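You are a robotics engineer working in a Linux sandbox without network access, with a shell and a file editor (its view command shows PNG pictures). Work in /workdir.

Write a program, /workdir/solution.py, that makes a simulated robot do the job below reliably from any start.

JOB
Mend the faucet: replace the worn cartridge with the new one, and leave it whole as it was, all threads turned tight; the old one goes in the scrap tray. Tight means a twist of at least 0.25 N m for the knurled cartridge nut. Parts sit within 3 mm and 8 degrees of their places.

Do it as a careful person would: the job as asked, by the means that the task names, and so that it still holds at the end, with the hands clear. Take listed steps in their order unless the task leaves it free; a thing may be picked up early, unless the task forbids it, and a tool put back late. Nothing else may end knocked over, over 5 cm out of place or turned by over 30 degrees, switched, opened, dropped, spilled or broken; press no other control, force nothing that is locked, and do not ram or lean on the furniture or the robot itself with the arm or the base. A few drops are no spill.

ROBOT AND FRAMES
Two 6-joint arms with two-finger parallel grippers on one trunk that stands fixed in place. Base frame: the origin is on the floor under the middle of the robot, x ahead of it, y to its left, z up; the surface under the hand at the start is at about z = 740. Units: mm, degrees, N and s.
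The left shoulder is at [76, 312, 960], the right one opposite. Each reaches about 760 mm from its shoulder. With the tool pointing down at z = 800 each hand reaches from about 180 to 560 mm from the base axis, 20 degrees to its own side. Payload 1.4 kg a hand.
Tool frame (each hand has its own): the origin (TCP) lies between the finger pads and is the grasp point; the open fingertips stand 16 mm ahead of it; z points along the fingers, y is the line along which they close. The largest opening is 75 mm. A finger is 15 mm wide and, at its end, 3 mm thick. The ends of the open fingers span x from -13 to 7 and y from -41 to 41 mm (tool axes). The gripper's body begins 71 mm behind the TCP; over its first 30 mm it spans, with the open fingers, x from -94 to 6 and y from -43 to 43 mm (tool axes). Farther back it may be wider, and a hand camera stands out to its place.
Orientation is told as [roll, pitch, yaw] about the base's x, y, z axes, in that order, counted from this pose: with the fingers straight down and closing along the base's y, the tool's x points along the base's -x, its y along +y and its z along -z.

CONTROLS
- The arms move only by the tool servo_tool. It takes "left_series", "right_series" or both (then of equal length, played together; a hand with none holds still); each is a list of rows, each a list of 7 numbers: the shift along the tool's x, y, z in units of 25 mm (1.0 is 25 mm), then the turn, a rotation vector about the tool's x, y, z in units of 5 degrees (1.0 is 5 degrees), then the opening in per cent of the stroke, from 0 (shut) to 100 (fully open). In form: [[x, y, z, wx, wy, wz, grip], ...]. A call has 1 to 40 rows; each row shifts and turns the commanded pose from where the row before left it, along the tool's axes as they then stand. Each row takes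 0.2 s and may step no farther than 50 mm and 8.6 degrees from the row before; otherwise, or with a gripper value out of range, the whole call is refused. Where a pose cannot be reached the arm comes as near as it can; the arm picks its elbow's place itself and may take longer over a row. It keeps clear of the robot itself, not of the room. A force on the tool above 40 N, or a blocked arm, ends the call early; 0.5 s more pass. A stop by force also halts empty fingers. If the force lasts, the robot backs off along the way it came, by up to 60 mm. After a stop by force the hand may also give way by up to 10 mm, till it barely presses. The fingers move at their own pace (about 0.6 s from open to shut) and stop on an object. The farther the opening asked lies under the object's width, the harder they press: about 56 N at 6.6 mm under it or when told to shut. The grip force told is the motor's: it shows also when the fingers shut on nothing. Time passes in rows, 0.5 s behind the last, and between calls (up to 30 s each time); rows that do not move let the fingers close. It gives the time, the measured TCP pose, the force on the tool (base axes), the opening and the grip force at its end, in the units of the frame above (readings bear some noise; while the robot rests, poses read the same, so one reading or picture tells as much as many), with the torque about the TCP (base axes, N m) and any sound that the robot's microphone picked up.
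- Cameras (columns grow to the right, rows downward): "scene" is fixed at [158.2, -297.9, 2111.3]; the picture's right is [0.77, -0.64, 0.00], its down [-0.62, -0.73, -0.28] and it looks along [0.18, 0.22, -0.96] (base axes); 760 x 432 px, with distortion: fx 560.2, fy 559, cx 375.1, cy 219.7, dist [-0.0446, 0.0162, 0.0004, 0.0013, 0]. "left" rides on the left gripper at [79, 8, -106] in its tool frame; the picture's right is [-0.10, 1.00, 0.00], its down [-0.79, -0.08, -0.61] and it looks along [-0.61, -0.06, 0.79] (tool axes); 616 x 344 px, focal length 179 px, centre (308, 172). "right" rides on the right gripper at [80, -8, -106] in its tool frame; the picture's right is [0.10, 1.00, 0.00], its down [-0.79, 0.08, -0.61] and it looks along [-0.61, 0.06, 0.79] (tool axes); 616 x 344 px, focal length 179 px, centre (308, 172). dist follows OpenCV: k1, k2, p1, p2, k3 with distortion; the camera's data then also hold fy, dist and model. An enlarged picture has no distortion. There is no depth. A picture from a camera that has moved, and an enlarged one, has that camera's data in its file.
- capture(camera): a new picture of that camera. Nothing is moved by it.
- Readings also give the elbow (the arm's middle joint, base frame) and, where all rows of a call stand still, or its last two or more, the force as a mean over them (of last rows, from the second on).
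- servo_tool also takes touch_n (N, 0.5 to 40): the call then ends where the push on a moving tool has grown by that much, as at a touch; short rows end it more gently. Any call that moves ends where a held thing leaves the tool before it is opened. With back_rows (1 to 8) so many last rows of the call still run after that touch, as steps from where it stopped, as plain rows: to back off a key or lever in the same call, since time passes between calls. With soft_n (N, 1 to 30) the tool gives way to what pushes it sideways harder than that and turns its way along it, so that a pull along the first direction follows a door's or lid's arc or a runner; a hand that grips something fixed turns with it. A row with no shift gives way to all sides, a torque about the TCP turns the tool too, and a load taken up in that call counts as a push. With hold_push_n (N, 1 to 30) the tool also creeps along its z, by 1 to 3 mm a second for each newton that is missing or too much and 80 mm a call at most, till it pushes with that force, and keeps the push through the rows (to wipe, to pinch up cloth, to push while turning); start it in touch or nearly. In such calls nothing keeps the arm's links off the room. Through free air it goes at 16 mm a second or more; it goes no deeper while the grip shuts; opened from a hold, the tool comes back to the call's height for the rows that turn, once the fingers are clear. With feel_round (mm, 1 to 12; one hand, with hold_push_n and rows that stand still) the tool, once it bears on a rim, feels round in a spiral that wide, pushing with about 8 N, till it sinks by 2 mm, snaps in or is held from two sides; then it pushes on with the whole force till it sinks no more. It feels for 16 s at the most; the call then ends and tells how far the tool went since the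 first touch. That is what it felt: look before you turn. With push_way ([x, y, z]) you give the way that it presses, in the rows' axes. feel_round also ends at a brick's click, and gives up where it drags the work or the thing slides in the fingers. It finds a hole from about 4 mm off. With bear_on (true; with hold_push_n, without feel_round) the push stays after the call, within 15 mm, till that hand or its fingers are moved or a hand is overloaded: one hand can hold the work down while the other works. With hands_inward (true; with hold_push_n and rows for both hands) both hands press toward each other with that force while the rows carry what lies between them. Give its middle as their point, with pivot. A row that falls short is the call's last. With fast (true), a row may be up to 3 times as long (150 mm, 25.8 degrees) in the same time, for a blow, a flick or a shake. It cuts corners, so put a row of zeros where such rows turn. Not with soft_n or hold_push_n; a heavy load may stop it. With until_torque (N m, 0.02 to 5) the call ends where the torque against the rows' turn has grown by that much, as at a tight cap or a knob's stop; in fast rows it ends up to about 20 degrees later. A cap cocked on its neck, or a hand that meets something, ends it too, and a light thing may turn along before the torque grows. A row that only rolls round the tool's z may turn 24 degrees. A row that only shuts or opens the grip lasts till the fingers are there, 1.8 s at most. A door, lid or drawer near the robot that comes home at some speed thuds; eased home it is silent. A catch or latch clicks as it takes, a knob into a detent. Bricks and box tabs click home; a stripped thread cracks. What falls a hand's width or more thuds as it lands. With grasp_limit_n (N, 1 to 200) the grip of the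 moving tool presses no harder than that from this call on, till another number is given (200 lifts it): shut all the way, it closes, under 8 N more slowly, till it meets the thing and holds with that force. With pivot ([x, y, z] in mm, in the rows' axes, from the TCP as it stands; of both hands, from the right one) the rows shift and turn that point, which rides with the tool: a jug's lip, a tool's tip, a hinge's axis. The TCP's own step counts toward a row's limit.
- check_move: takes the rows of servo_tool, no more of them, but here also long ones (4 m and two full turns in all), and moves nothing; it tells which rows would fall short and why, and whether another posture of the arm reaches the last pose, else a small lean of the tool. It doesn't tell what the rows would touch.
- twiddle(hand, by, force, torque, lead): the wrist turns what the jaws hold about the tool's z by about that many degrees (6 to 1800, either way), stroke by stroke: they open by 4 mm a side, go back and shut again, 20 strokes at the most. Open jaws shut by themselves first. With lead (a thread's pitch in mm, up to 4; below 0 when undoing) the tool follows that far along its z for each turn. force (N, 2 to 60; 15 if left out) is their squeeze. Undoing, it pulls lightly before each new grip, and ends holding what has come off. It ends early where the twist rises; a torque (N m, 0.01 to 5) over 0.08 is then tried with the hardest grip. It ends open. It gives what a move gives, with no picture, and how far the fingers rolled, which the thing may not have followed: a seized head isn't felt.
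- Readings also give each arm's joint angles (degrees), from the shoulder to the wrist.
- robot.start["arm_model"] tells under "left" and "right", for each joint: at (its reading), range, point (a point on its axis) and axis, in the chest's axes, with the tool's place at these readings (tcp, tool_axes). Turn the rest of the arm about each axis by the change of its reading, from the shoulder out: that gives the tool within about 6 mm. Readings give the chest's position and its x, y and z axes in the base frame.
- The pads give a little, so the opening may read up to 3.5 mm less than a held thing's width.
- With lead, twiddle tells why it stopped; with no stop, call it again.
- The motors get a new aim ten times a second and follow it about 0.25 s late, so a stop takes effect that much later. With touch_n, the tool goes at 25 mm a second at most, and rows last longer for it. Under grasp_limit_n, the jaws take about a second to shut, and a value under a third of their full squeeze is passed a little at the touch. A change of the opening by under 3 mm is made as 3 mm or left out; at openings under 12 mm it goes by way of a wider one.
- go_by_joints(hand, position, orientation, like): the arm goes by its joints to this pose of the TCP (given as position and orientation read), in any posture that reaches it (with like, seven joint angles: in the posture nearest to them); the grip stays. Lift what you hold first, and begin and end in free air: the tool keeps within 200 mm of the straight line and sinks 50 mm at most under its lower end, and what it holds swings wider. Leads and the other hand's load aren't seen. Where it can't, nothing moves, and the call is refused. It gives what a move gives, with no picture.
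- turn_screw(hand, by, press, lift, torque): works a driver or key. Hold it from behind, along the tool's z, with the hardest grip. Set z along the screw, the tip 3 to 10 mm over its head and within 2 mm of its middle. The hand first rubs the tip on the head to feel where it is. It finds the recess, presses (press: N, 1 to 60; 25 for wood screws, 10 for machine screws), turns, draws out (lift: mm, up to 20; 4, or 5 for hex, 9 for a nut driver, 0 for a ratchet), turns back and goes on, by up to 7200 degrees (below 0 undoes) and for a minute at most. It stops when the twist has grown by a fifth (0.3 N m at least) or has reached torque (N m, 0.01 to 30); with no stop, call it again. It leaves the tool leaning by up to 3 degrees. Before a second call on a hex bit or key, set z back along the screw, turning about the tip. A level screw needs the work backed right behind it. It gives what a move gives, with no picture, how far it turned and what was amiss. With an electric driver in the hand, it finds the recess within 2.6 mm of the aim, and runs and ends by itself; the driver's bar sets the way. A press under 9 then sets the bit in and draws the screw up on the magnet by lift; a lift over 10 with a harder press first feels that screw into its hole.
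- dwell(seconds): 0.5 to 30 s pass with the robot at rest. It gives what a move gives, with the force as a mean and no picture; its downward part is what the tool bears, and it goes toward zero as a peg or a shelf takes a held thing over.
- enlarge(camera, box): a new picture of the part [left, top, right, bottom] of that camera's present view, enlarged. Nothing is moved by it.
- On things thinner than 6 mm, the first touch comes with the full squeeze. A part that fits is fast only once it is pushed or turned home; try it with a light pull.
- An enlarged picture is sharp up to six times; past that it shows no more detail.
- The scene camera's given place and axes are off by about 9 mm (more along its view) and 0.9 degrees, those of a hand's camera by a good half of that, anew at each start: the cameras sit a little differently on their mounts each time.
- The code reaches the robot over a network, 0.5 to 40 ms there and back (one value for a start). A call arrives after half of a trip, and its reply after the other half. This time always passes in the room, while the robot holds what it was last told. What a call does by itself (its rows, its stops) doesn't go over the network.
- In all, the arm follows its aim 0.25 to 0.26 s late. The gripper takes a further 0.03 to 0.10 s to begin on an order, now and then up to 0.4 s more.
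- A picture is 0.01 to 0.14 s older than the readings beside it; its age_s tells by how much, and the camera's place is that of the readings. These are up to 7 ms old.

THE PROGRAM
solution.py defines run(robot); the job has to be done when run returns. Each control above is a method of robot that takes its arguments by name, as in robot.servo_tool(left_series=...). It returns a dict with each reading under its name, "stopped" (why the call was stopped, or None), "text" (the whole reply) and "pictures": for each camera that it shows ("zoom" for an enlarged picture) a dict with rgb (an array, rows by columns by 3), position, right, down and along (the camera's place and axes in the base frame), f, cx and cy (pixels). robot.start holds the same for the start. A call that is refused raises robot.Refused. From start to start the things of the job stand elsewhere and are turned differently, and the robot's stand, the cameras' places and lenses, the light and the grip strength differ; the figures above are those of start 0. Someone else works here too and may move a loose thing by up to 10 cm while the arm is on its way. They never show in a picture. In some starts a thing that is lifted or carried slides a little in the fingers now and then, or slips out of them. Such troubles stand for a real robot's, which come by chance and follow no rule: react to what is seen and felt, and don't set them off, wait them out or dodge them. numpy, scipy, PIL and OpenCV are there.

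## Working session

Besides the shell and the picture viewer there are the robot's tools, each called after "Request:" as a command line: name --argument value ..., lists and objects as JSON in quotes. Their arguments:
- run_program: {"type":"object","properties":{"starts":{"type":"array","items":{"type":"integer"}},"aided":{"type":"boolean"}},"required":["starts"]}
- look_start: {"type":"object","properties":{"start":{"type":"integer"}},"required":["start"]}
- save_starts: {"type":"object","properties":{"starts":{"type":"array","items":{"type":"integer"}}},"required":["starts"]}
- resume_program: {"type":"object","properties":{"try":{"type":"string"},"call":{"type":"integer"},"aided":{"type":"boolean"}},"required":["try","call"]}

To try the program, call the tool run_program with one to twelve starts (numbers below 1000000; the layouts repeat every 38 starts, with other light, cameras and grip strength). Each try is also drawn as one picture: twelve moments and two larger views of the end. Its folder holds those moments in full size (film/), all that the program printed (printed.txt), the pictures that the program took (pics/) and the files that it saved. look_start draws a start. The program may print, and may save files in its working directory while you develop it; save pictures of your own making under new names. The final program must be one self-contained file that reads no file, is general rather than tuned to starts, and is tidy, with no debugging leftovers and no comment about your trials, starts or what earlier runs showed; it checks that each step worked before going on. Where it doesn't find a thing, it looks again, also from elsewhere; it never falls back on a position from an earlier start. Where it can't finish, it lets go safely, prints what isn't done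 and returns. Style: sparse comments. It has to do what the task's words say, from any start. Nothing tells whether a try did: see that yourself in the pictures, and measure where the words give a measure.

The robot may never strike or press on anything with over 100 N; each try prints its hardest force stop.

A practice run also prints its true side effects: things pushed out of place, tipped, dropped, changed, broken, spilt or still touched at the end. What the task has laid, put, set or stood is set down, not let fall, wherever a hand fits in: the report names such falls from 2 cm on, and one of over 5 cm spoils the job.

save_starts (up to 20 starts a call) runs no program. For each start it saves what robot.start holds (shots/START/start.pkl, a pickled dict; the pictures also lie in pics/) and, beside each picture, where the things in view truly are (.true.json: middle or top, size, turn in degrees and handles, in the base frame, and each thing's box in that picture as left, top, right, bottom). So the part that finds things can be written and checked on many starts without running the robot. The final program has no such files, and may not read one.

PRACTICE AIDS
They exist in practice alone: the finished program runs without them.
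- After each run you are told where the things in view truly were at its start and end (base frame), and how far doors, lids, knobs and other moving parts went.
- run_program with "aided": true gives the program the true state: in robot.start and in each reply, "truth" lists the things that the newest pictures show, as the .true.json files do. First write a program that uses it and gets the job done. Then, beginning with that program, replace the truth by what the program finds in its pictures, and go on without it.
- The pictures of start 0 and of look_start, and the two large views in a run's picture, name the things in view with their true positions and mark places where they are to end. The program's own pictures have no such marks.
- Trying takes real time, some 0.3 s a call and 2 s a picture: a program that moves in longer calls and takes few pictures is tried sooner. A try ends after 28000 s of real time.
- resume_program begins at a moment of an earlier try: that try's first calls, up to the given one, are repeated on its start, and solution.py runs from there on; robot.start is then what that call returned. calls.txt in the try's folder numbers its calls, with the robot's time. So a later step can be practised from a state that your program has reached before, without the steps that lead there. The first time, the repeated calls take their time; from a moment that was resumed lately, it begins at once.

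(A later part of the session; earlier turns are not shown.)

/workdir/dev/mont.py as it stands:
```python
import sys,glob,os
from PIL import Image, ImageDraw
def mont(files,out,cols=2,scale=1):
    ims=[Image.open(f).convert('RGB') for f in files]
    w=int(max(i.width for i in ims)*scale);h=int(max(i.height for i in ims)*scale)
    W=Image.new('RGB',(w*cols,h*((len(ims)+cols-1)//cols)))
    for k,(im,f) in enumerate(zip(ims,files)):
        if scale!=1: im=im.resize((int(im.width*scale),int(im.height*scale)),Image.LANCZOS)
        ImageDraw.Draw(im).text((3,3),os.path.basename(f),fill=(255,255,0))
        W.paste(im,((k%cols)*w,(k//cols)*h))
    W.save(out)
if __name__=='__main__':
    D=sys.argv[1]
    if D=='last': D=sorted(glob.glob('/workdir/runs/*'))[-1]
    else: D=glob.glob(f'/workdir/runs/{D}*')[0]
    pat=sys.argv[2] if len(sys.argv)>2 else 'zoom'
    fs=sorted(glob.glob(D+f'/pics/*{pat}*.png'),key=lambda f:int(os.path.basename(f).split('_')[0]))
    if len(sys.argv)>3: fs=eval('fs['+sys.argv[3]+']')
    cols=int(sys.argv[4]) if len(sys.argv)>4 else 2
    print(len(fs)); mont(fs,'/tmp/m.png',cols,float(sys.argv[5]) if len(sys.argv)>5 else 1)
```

Request:
resume_program --try "014_start5" --call 258 --aided true

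```text
start 5: the program ran to its end; ended at 362 s after 49 calls; force stops 0; side effects: none; picture: runs/015_start5/film.png
truly, at the start (base frame, mm): new cartridge middle [315.0, 111.0, 778.0], turned 149.0 degrees; heat limit ring middle [425.0, 230.0, 848.0], turned -180.0 degrees; faucet lever middle [425.0, 266.0, 872.0], turned -180.0 degrees; faucet dome middle [425.0, 230.0, 842.0], turned -180.0 degrees; scrap tray top [453.0, -28.0, 744.0], turned -166.0 degrees; bleach cup middle [180.0, 240.0, 756.0], turned -82.0 degrees; scrap tray middle [453.0, -28.0, 751.0], turned -166.0 degrees; cup cover middle [240.0, 40.0, 749.0], turned -86.0 degrees
truly, at the end (base frame, mm): new cartridge middle [315.0, 111.0, 778.0], turned 149.0 degrees; heat limit ring middle [310.0, 248.0, 745.0], turned 178.0 degrees; faucet lever middle [402.0, 412.0, 752.0], turned -180.0 degrees; knurled cartridge nut middle [512.0, 338.0, 747.0], turned 10.0 degrees; faucet dome middle [311.0, 341.0, 756.0], turned 180.0 degrees; worn cartridge middle [519.0, 229.0, 778.0], turned -179.0 degrees; scrap tray top [453.0, -28.0, 744.0], turned -166.0 degrees; scrap tray middle [453.0, -28.0, 751.0], turned -166.0 degrees; cup cover middle [240.0, 40.0, 749.0], turned -86.0 degrees; bleach cup middle [180.0, 240.0, 756.0], turned -82.0 degrees; leaflet middle [796.0, 102.0, 873.0], turned -74.0 degrees
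jump t 319.1 cmd [425. 230. 925.] [ 0.  0. 90.] at [422.  230.6 916.3] [ 1.3 -0.  90.1] F [-0.8  0.8 -2.8] T [ 0.   -0.05  0.05] w 22.7 55.9 None
   TRUE worn cartridge [519.0, 229.0, 778.0] [35.0, 38.0, 76.0] yaw -179.0 tilt 0 [740.0, 816.0]
jump t 329.2 cmd [425. 230. 895.] [ 0.  0. 90.] at [426.4 231.3 892.6] [ 0.6  0.  90. ] F [ 5.7  0.5 -0.2] T [-0.03  0.04 -0.05] w 74.5 0.0 None
jump t 330.5 cmd [425. 230. 895.] [0. 0. 0.] at [424.5 231.2 896.8] [ 0.  -0.2  0.6] F [-5.4  1.  -2.2] T [ 0.01 -0.02  0.07] w 74.5 0.1 None
jump t 331.8 cmd [425. 230. 895.] [  0.   0. -90.] at [426.1 231.8 893. ] [ -0.4   0.  -89.5] F [-0.4  0.  -0.6] T [ 0.04 -0.01  0.04] w 74.5 0.0 None
jump t 332.8 cmd [425. 230. 895.] [  0. -20. -45.] at [426.  230.  893.2] [  0.1 -19.3 -45.7] F [4.3 0.2 1.4] T [ 0.08  0.05 -0.03] w 74.5 0.0 None
jump t 336.1 cmd [315. 111. 880.] [ 0.  0. 60.] at [316.9 110.3 878.4] [-0.1  0.6 59.7] F [ 4.4 -1.5  0.8] T [-0.01  0.05 -0.05] w 74.5 0.2 None
jump t 339.1 cmd [315. 111. 880.] [  0. -20.   0.] at [315.1 110.7 879. ] [  0.  -19.3   0.8] F [ 2.7 -1.8  0.2] T [-0.05  0.09  0.04] w 74.5 0.0 None
jump t 342.0 cmd [315. 111. 880.] [ -0. -40. -30.] at [317.2 112.5 879.6] [ -0.1 -39.6 -29.1] F [ 2.8 -1.6  0.4] T [0.05 0.07 0.06] w 74.5 0.0 None
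jump t 346.0 cmd [402. 376. 890.] [  0.   0. -90.] at [399.2 374.8 890.8] [  0.4   0.4 -89.8] F [-4.5 -0.3 -0.6] T [ 0.04 -0.06  0.06] w 74.5 0.0 None
jump t 349.5 cmd [402. 376. 890.] [  0. -30.   0.] at [402.8 376.5 888.5] [  0.9 -29.3  -1. ] F [3.4 0.5 0.5] T [ 0.02  0.06 -0.03] w 74.5 0.1 None
jump t 352.7 cmd [311. 341. 890.] [0. 0. 0.] at [309.6 341.4 889.6] [-0.3 -0.3  0. ] F [-4.6  0.6 -0.5] T [-0.03 -0.05 -0.04] w 74.5 0.2 None
jump t 356.0 cmd [310. 248. 890.] [0. 0. 0.] at [307.3 248.5 887.2] [-0.6  0.6 -0. ] F [-0.8 -0.1 -1.7] T [-0.05 -0.06 -0.08] w 74.5 0.0 None
jump t 360.1 cmd [512. 338. 890.] [  0.   0. -60.] at [511.8 335.3 892.6] [  0.4  -0.5 -59.6] F [-7.2  0.  -0.8] T [-0.02 -0.06  0.03] w 74.5 0.1 None
```

```bash
cd /workdir; python3 dev/mont.py last zoom 1:
```

```text
14
```

View /tmp/m.png

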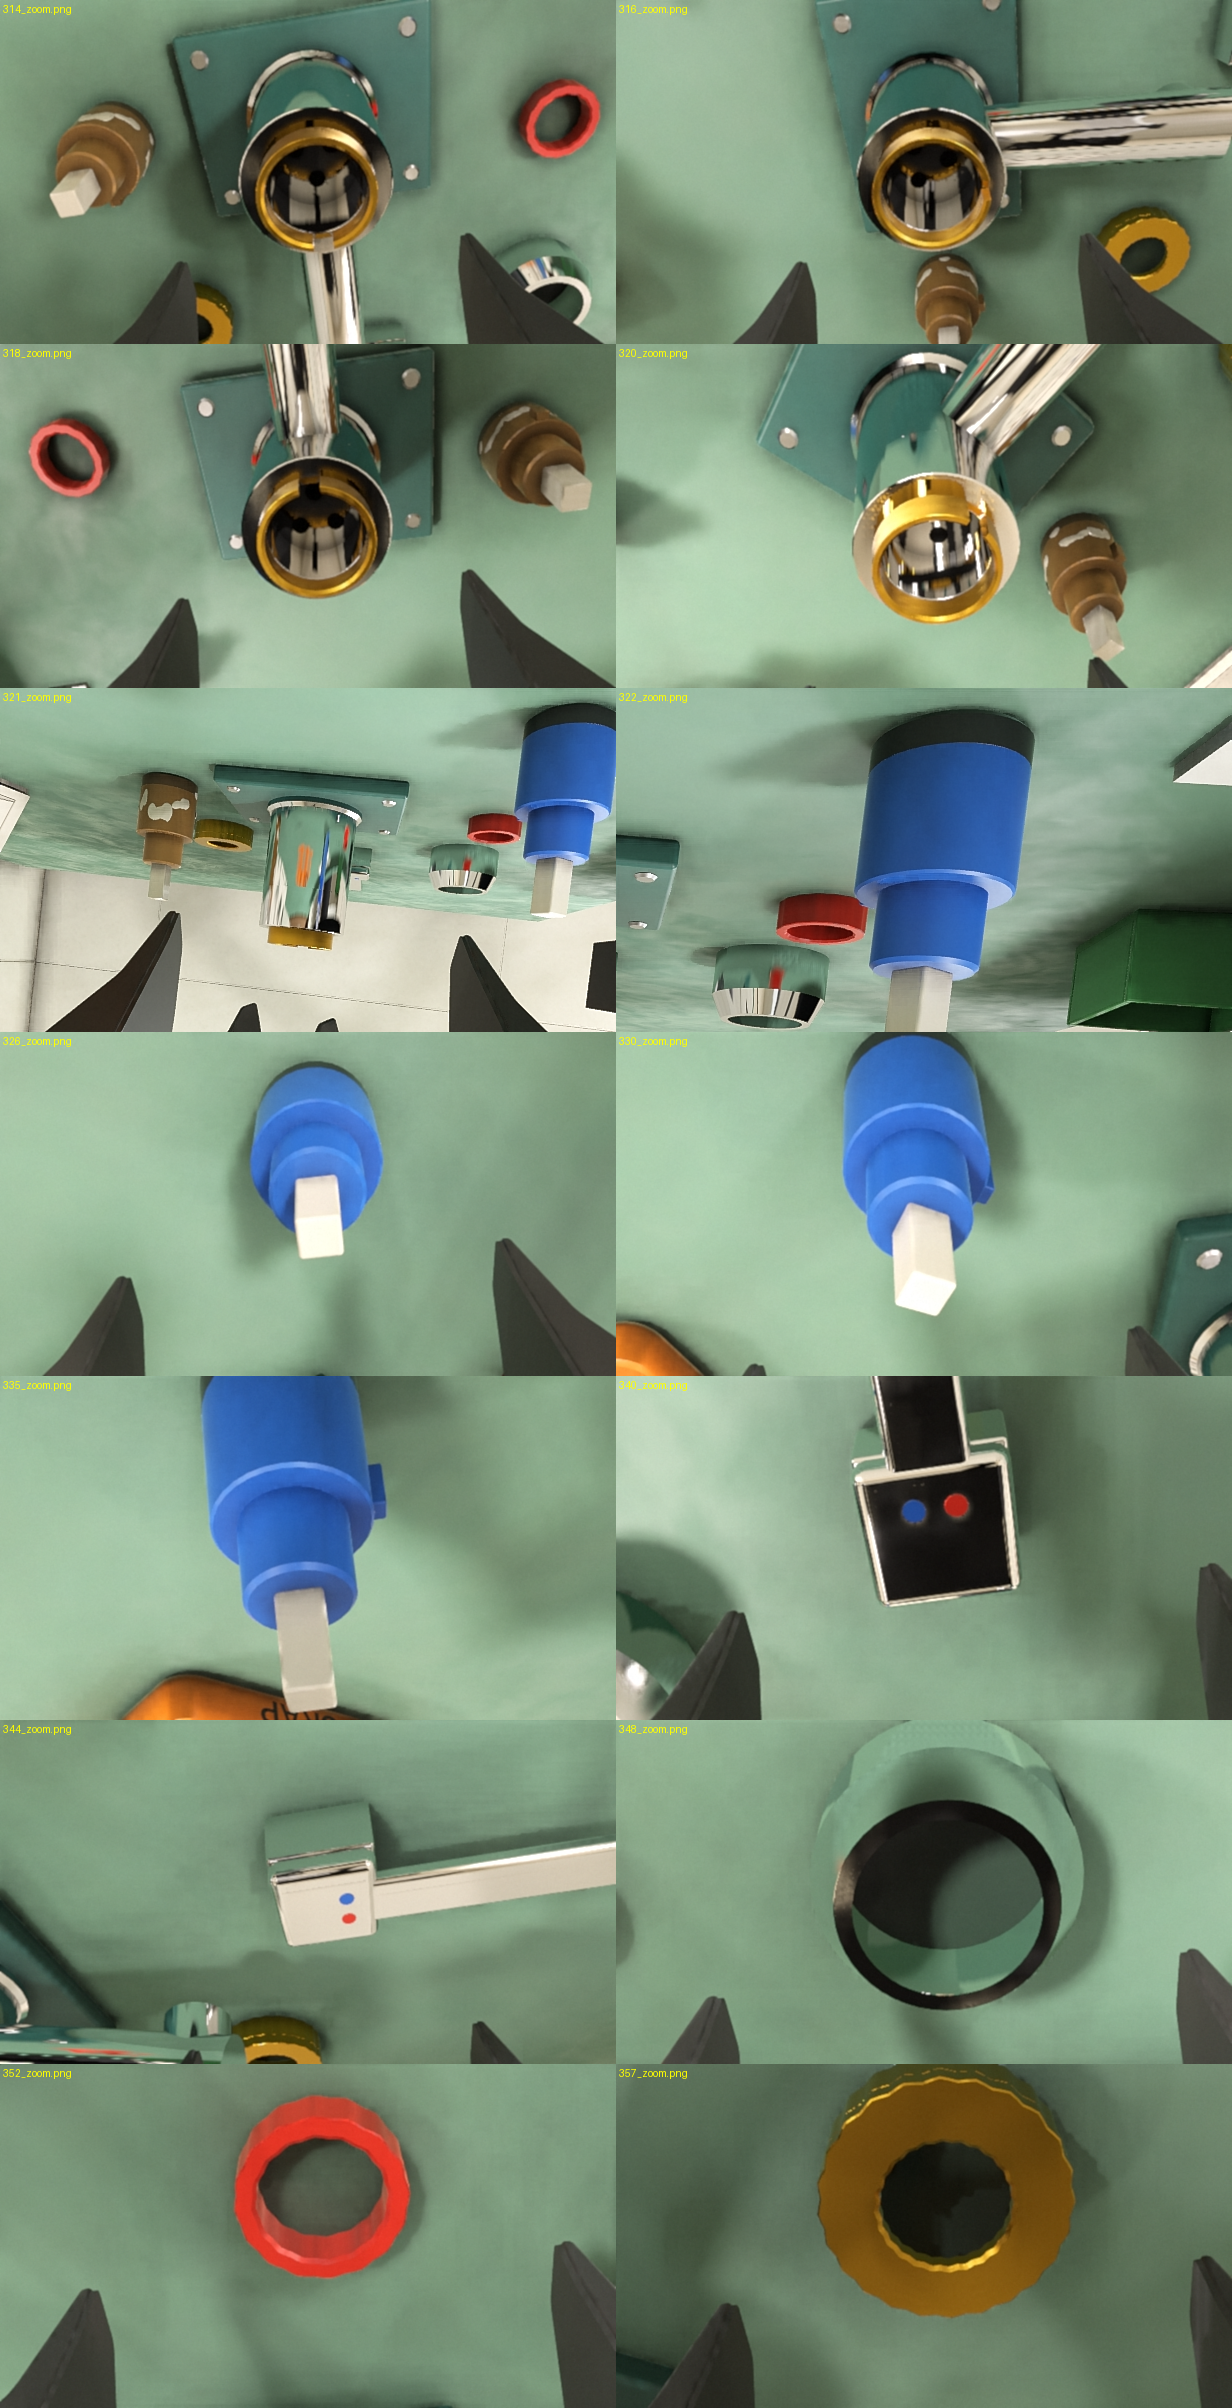

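```bash
cd /workdir && ls && ls dev runs && cat dev/base0.py && cat dev/mont.py
```

```text
dev
pics
runs
shots
solution.py
start0
dev:
base0.py
cal1.py
cal2.py
cal3.py
kin.py
mont.py

runs:
002_start0
003_start0
004_start5
005_start5
005_start6
006_start5
007_start5
008_start5
009_start5
010_start5
011_start5
012_start5
013_start5
014_start5
015_start5
import numpy as np, time, pickle
from scipy.spatial.transform import Rotation as Rot
np.set_printoptions(precision=2, suppress=True, linewidth=200)
DOWN=np.diag([-1.,1.,-1.])
def ori(rpy): return Rot.from_euler('xyz',rpy,degrees=True).as_matrix()@DOWN
def rpy(R): return Rot.from_matrix(R@DOWN.T).as_euler('xyz',degrees=True)
class Arm:
    def __init__(s,robot,side):
        s.r=robot; s.side=side; s.take(robot.start if side+'_position' in robot.start else robot.dwell(seconds=0.5)); s.cp=s.p.copy(); s.cR=s.R.copy(); s.g=min(100,s.w/0.75) if s.last[side+'_gripper_force']<3 else 0
    def take(s,d):
        s.last=d
        s.p=np.array(d[s.side+'_position'],float); s.R=ori(d[s.side+'_orientation']); s.w=d[s.side+'_grip_width']
        s.f=np.array(d[s.side+'_wrist_force']); s.t=np.array(d[s.side+'_torque']); s.q=np.array(d[s.side+'_joint angles'])
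    def rows(s,p,R,g=None,step=30,astep=6):
        g=s.g if g is None else g
        dv=Rot.from_matrix(s.cR.T@R).as_rotvec(degrees=True); dp=np.array(p)-s.cp
        n=int(max(1,np.ceil(np.linalg.norm(dp)/step),np.ceil(np.linalg.norm(dv)/astep)))
        out=[]
        for i in range(n):
            Ri=s.cR@Rot.from_rotvec(dv*i/n,degrees=True).as_matrix()
            out.append([*map(float,Ri.T@dp/n/25),*map(float,dv/n/5),float(g)])
        return out
    def go(s,p,R=None,g=None,step=30,astep=6,pad=0,**kw):
        R=s.cR if R is None else R
        rows=s.rows(p,R,g,step,astep)
        if g is not None: s.g=g
        rows+= [[0,0,0,0,0,0,float(s.g)]]*pad
        while rows:
            d=s.r.servo_tool(**{s.side+'_series':rows[:40]},**kw); rows=rows[40:]
            if d['stopped']: break
        s.take(d); s.cp=np.array(p,float); s.cR=R
        s.show()
        return d
    def show(s,tag=''):
        if getattr(s,"quiet",0) and not tag: return
        d=s.last
        print(tag,'t',d['time_s'],'cmd',s.cp,rpy(s.cR),'at',s.p,rpy(s.R),'F',s.f,'T',s.t,'w',s.w,d[s.side+'_gripper_force'],d['stopped'])
def proj(pic,P):
    v=np.asarray(P,float)-pic['position']
    z=v@np.array(pic['along'])
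    return np.stack([pic['cx']+pic['f']*(v@np.array(pic['right']))/z, pic['cy']+pic['f']*(v@np.array(pic['down']))/z],-1)
CAM={'left':(np.array([79,8,-106.]),np.array([[-0.10,1,0],[-0.79,-0.08,-0.61],[-0.61,-0.06,0.79]])),'right':(np.array([80,-8,-106.]),np.array([[0.10,1,0],[-0.79,0.08,-0.61],[-0.61,0.06,0.79]]))}
def zoom(A,P,k=3):
    c,M=CAM[A.side]
    v=M@(A.R.T@(np.array(P)-A.p)-c)
    u=np.array([308,172])+179.1*v[:2]/v[2]
    h=np.array([308,172])/k
    u=np.clip(u,h,np.array([616,344])-h)
    d=A.r.enlarge(camera=A.side,box=[float(x) for x in (*(u-h),*(u+h))])
    return d
def tr(d,*names):
    for t in d.get('truth',[]):
        if 'centre' in t and (not names or any(n in t['name'] for n in names)): print('   TRUE',t['name'],t['centre'],t['size'],'yaw',t['yaw'],'tilt',t['tilt'],t['foot_top_z'])
def find(d,name):
    return [t for t in d['truth'] if t['name']==name and 'centre' in t][0]
class Kin:
    def __init__(s,start,side):
        m=start['arm_model'][side]; k=[0,1,3,4,5,6]
        s.at=np.array(m['at'])[k]; s.rng=np.array(m['range'])[k]
        s.pt=np.array(m['point'])[k]+start['chest position']; s.ax=np.array(m['axis'])[k]
        s.ax/=np.linalg.norm(s.ax,axis=1)[:,None]
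        s.tcp=np.array(m['tcp'])+start['chest position']; s.T=Rot.from_matrix(np.array(m['tool_axes']).T).as_matrix()
    def fk(s,q):
        R=np.eye(3); t=np.zeros(3); P=[];A=[]
        for i in range(6):
            P.append(R@s.pt[i]+t); A.append(R@s.ax[i])
            Q=Rot.from_rotvec(s.ax[i]*np.radians(q[i]-s.at[i])).as_matrix()
            t=R@(s.pt[i]-Q@s.pt[i])+t; R=R@Q
        return R@s.tcp+t,R@s.T,np.array(P),np.array(A)
    def ik(s,p,R,q0=None):
        q=np.array([0,30,70,80,90,0.]) if q0 is None else np.array(q0,float)
        for _ in range(40):
            pp,RR,P,A=s.fk(q)
            e=np.r_[p-pp,200*Rot.from_matrix(R@RR.T).as_rotvec()]
            if np.abs(e).max()<0.05: return q
            J=np.vstack([np.cross(A,pp-P).T,200*A.T])
            dq=np.degrees(np.linalg.solve(J.T@J+25*np.eye(6),J.T@e))
            q=q+dq*min(1,25/np.abs(dq).max())
        return None
    def margin(s,q): return -99 if q is None else min((q-s.rng[:,0]).min(),(s.rng[:,1]-q).min())
def fine(A,p,R=None,n=3,tol=0.6):
    R=A.cR if R is None else R
    p=np.array(p,float)
    A.go(p,R)
    for i in range(n):
        e=p-A.p; er=Rot.from_matrix(R@A.R.T).as_rotvec()
        if np.linalg.norm(e)<tol: break
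        A.go(A.cp+e*0.8,Rot.from_rotvec(er*0.7).as_matrix()@A.cR)
def sync(A):
    A.cp=A.p.copy(); A.cR=A.R.copy()
def side(Rr,P):
    Rr.go([350,-200,870],ori([0,0,80])@Rot.from_euler('y',-50,degrees=True).as_matrix())
    Rr.go(np.array(P)+[-30,-200,0],ori([0,0,80])@Rot.from_euler('y',-55,degrees=True).as_matrix())
def extra(d):
    keys=('time_s','left_','right_','chest','left joints','right joints')
    print('   TXT',[l for l in d['text'].split('\n') if not l.startswith(keys)])

def jump(A,p,R):
    d=A.r.go_by_joints(hand=A.side,position=[float(x) for x in p],orientation=[float(x) for x in rpy(R)],like=[float(x) for x in A.q])
    A.take(d); A.cp=np.array(p,float); A.cR=R; A.show('jump'); return d
def put(L,xy,name):
    L.go([*xy,920]); L.go([*xy,790])
    d=L.go([*xy,740],step=3,touch_n=4); tr(d,name)
    sync(L)
    L.go(L.cp,g=min(100,L.w/.75+20),pad=2)
    L.go(L.cp+[0,0,50])
    d=zoom(L,[*xy,750],3); tr(d,name)
    L.go(L.cp+[0,0,100],g=100)
import sys,glob,os
from PIL import Image, ImageDraw
def mont(files,out,cols=2,scale=1):
    ims=[Image.open(f).convert('RGB') for f in files]
    w=int(max(i.width for i in ims)*scale);h=int(max(i.height for i in ims)*scale)
    W=Image.new('RGB',(w*cols,h*((len(ims)+cols-1)//cols)))
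    for k,(im,f) in enumerate(zip(ims,files)):
        if scale!=1: im=im.resize((int(im.width*scale),int(im.height*scale)),Image.LANCZOS)
        ImageDraw.Draw(im).text((3,3),os.path.basename(f),fill=(255,255,0))
        W.paste(im,((k%cols)*w,(k//cols)*h))
    W.save(out)
if __name__=='__main__':
    D=sys.argv[1]
    if D=='last': D=sorted(glob.glob('/workdir/runs/*'))[-1]
    else: D=glob.glob(f'/workdir/runs/{D}*')[0]
    pat=sys.argv[2] if len(sys.argv)>2 else 'zoom'
    fs=sorted(glob.glob(D+f'/pics/*{pat}*.png'),key=lambda f:int(os.path.basename(f).split('_')[0]))
    if len(sys.argv)>3: fs=eval('fs['+sys.argv[3]+']')
    cols=int(sys.argv[4]) if len(sys.argv)>4 else 2
    print(len(fs)); mont(fs,'/tmp/m.png',cols,float(sys.argv[5]) if len(sys.argv)>5 else 1)
```

```bash
cd /workdir && cat solution.py | tail -80; cat runs/015_start5/calls.txt | tail -60; ls runs/015_start5/pics | head -100
```

```text
def find(d,name):
    return [t for t in d['truth'] if t['name']==name and 'centre' in t][0]
class Kin:
    def __init__(s,start,side):
        m=start['arm_model'][side]; k=[0,1,3,4,5,6]
        s.at=np.array(m['at'])[k]; s.rng=np.array(m['range'])[k]
        s.pt=np.array(m['point'])[k]+start['chest position']; s.ax=np.array(m['axis'])[k]
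        s.ax/=np.linalg.norm(s.ax,axis=1)[:,None]
        s.tcp=np.array(m['tcp'])+start['chest position']; s.T=Rot.from_matrix(np.array(m['tool_axes']).T).as_matrix()
    def fk(s,q):
        R=np.eye(3); t=np.zeros(3); P=[];A=[]
        for i in range(6):
            P.append(R@s.pt[i]+t); A.append(R@s.ax[i])
            Q=Rot.from_rotvec(s.ax[i]*np.radians(q[i]-s.at[i])).as_matrix()
            t=R@(s.pt[i]-Q@s.pt[i])+t; R=R@Q
        return R@s.tcp+t,R@s.T,np.array(P),np.array(A)
    def ik(s,p,R,q0=None):
        q=np.array([0,30,70,80,90,0.]) if q0 is None else np.array(q0,float)
        for _ in range(40):
            pp,RR,P,A=s.fk(q)
            e=np.r_[p-pp,200*Rot.from_matrix(R@RR.T).as_rotvec()]
            if np.abs(e).max()<0.05: return q
            J=np.vstack([np.cross(A,pp-P).T,200*A.T])
            dq=np.degrees(np.linalg.solve(J.T@J+25*np.eye(6),J.T@e))
            q=q+dq*min(1,25/np.abs(dq).max())
        return None
    def margin(s,q): return -99 if q is None else min((q-s.rng[:,0]).min(),(s.rng[:,1]-q).min())
def fine(A,p,R=None,n=3,tol=0.6):
    R=A.cR if R is None else R
    p=np.array(p,float)
    A.go(p,R)
    for i in range(n):
        e=p-A.p; er=Rot.from_matrix(R@A.R.T).as_rotvec()
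        if np.linalg.norm(e)<tol: break
        A.go(A.cp+e*0.8,Rot.from_rotvec(er*0.7).as_matrix()@A.cR)
def sync(A):
    A.cp=A.p.copy(); A.cR=A.R.copy()
def side(Rr,P):
    Rr.go([350,-200,870],ori([0,0,80])@Rot.from_euler('y',-50,degrees=True).as_matrix())
    Rr.go(np.array(P)+[-30,-200,0],ori([0,0,80])@Rot.from_euler('y',-55,degrees=True).as_matrix())
def extra(d):
    keys=('time_s','left_','right_','chest','left joints','right joints')
    print('   TXT',[l for l in d['text'].split('\n') if not l.startswith(keys)])

def jump(A,p,R):
    d=A.r.go_by_joints(hand=A.side,position=[float(x) for x in p],orientation=[float(x) for x in rpy(R)],like=[float(x) for x in A.q])
    A.take(d); A.cp=np.array(p,float); A.cR=R; A.show('jump'); return d
def put(L,xy,name):
    L.go([*xy,920]); L.go([*xy,790])
    d=L.go([*xy,740],step=3,touch_n=4); tr(d,name)
    sync(L)
    L.go(L.cp,g=min(100,L.w/.75+20),pad=2)
    L.go(L.cp+[0,0,50])
    d=zoom(L,[*xy,750],3); tr(d,name)
    L.go(L.cp+[0,0,100],g=100)
def tilt(yaw,t): return ori([0,0,yaw])@Rot.from_euler('y',t,degrees=True).as_matrix()
def run(robot):
    L=Arm(robot,'left'); Rr=Arm(robot,'right'); L.quiet=1; Rr.quiet=1
    F=np.array([425,230,0.])
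    jump(L,F+[0,0,925],ori([0,0,90]))
    L.go([520,230,915]); L.go([520,230,830]); d=L.go([520,230,780],step=3,touch_n=4); sync(L); tr(d,'worn')
    L.go(L.cp,g=70,pad=2); L.go(L.cp+[0,0,120],g=100)
    for yaw,t in ((90,0),(0,0),(-90,0),(-45,-20)):
        jump(L,F+[0,0,895],tilt(yaw,t))
        zoom(L,F+[0,0,800],3)
    zoom(Rr,F+[0,0,790],3)
    zoom(Rr,[315,111,780],5)
    Rr.go(Rr.cp+[0,-150,40])
    C=np.array([315,111,0.])
    for yaw,t in ((60,0),(0,-20),(-30,-40)):
        jump(L,C+[0,0,880],tilt(yaw,t))
        L.go(C+[0,0,840])
        zoom(L,C+[0,0,780],4)
        L.go(C+[0,0,880])
    for C,yaw,t,z in (([402,376,0],-90,0,800),([402,376,0],0,-30,800),([311,341,0],0,0,810),([310,248,0],0,0,790),([512,338,0],-60,0,790)):
        C=np.array(C,float)
        L.go(L.cp*[1,1,0]+[0,0,890])
        jump(L,C+[0,0,890],tilt(yaw,t))
        L.go(C+[0,0,z])
        zoom(L,C+[0,0,752],5 if t==0 else 3)
248 311.7 s servo_tool
249 311.7 s enlarge
250 312.7 s servo_tool
251 313.6 s servo_tool
252 314.5 s servo_tool
253 315.5 s servo_tool
254 316.4 s servo_tool
255 317.3 s servo_tool
256 318.3 s servo_tool
257 318.3 s enlarge
258 318.3 s enlarge
259 319.1 s go_by_joints
260 320.4 s servo_tool
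261 321.6 s servo_tool
262 325.4 s servo_tool
263 326.7 s servo_tool
264 328.0 s servo_tool
265 329.2 s go_by_joints
266 329.3 s enlarge
267 330.5 s go_by_joints
268 330.6 s enlarge
269 331.8 s go_by_joints
270 331.8 s enlarge
271 332.8 s go_by_joints
272 332.8 s enlarge
273 332.9 s enlarge
274 332.9 s enlarge
275 334.6 s servo_tool
276 336.1 s go_by_joints
277 337.1 s servo_tool
278 337.1 s enlarge
279 338.0 s servo_tool
280 339.1 s go_by_joints
281 340.0 s servo_tool
282 340.0 s enlarge
283 341.0 s servo_tool
284 342.0 s go_by_joints
285 342.9 s servo_tool
286 342.9 s enlarge
287 343.9 s servo_tool
288 344.6 s servo_tool
289 346.0 s go_by_joints
290 347.1 s servo_tool
291 347.1 s enlarge
292 348.3 s servo_tool
293 349.5 s go_by_joints
294 350.6 s servo_tool
295 350.7 s enlarge
296 351.8 s servo_tool
297 352.7 s go_by_joints
298 353.9 s servo_tool
299 353.9 s enlarge
300 355.0 s servo_tool
301 356.0 s go_by_joints
302 357.3 s servo_tool
303 357.3 s enlarge
304 358.7 s servo_tool
305 360.1 s go_by_joints
306 361.5 s servo_tool
307 361.6 s enlarge
305_zoom.json
305_zoom.png
314_zoom.json
314_zoom.png
316_zoom.json
316_zoom.png
318_zoom.json
318_zoom.png
320_zoom.json
320_zoom.png
321_zoom.json
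321_zoom.png
322_zoom.json
322_zoom.png
326_zoom.json
326_zoom.png
330_zoom.json
330_zoom.png
335_zoom.json
335_zoom.png
340_zoom.json
340_zoom.png
344_zoom.json
344_zoom.png
348_zoom.json
348_zoom.png
352_zoom.json
352_zoom.png
357_zoom.json
357_zoom.png
```

View /workdir/start0/pics/000_scene.png

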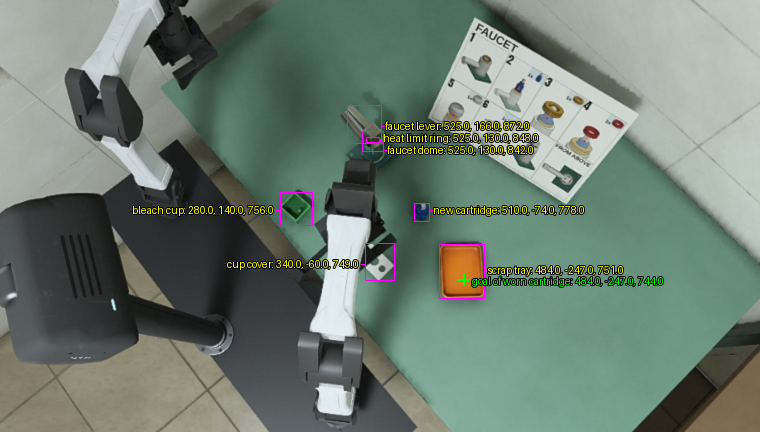

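```bash
cd /workdir && python3 dev/mont.py 015 zoom 1: 3 0.85 && cp /tmp/m.png /tmp/m1.png && python3 dev/mont.py 014 zoom : 3 0.85 && cp /tmp/m.png /tmp/m2.png
```

```text
14
10
```

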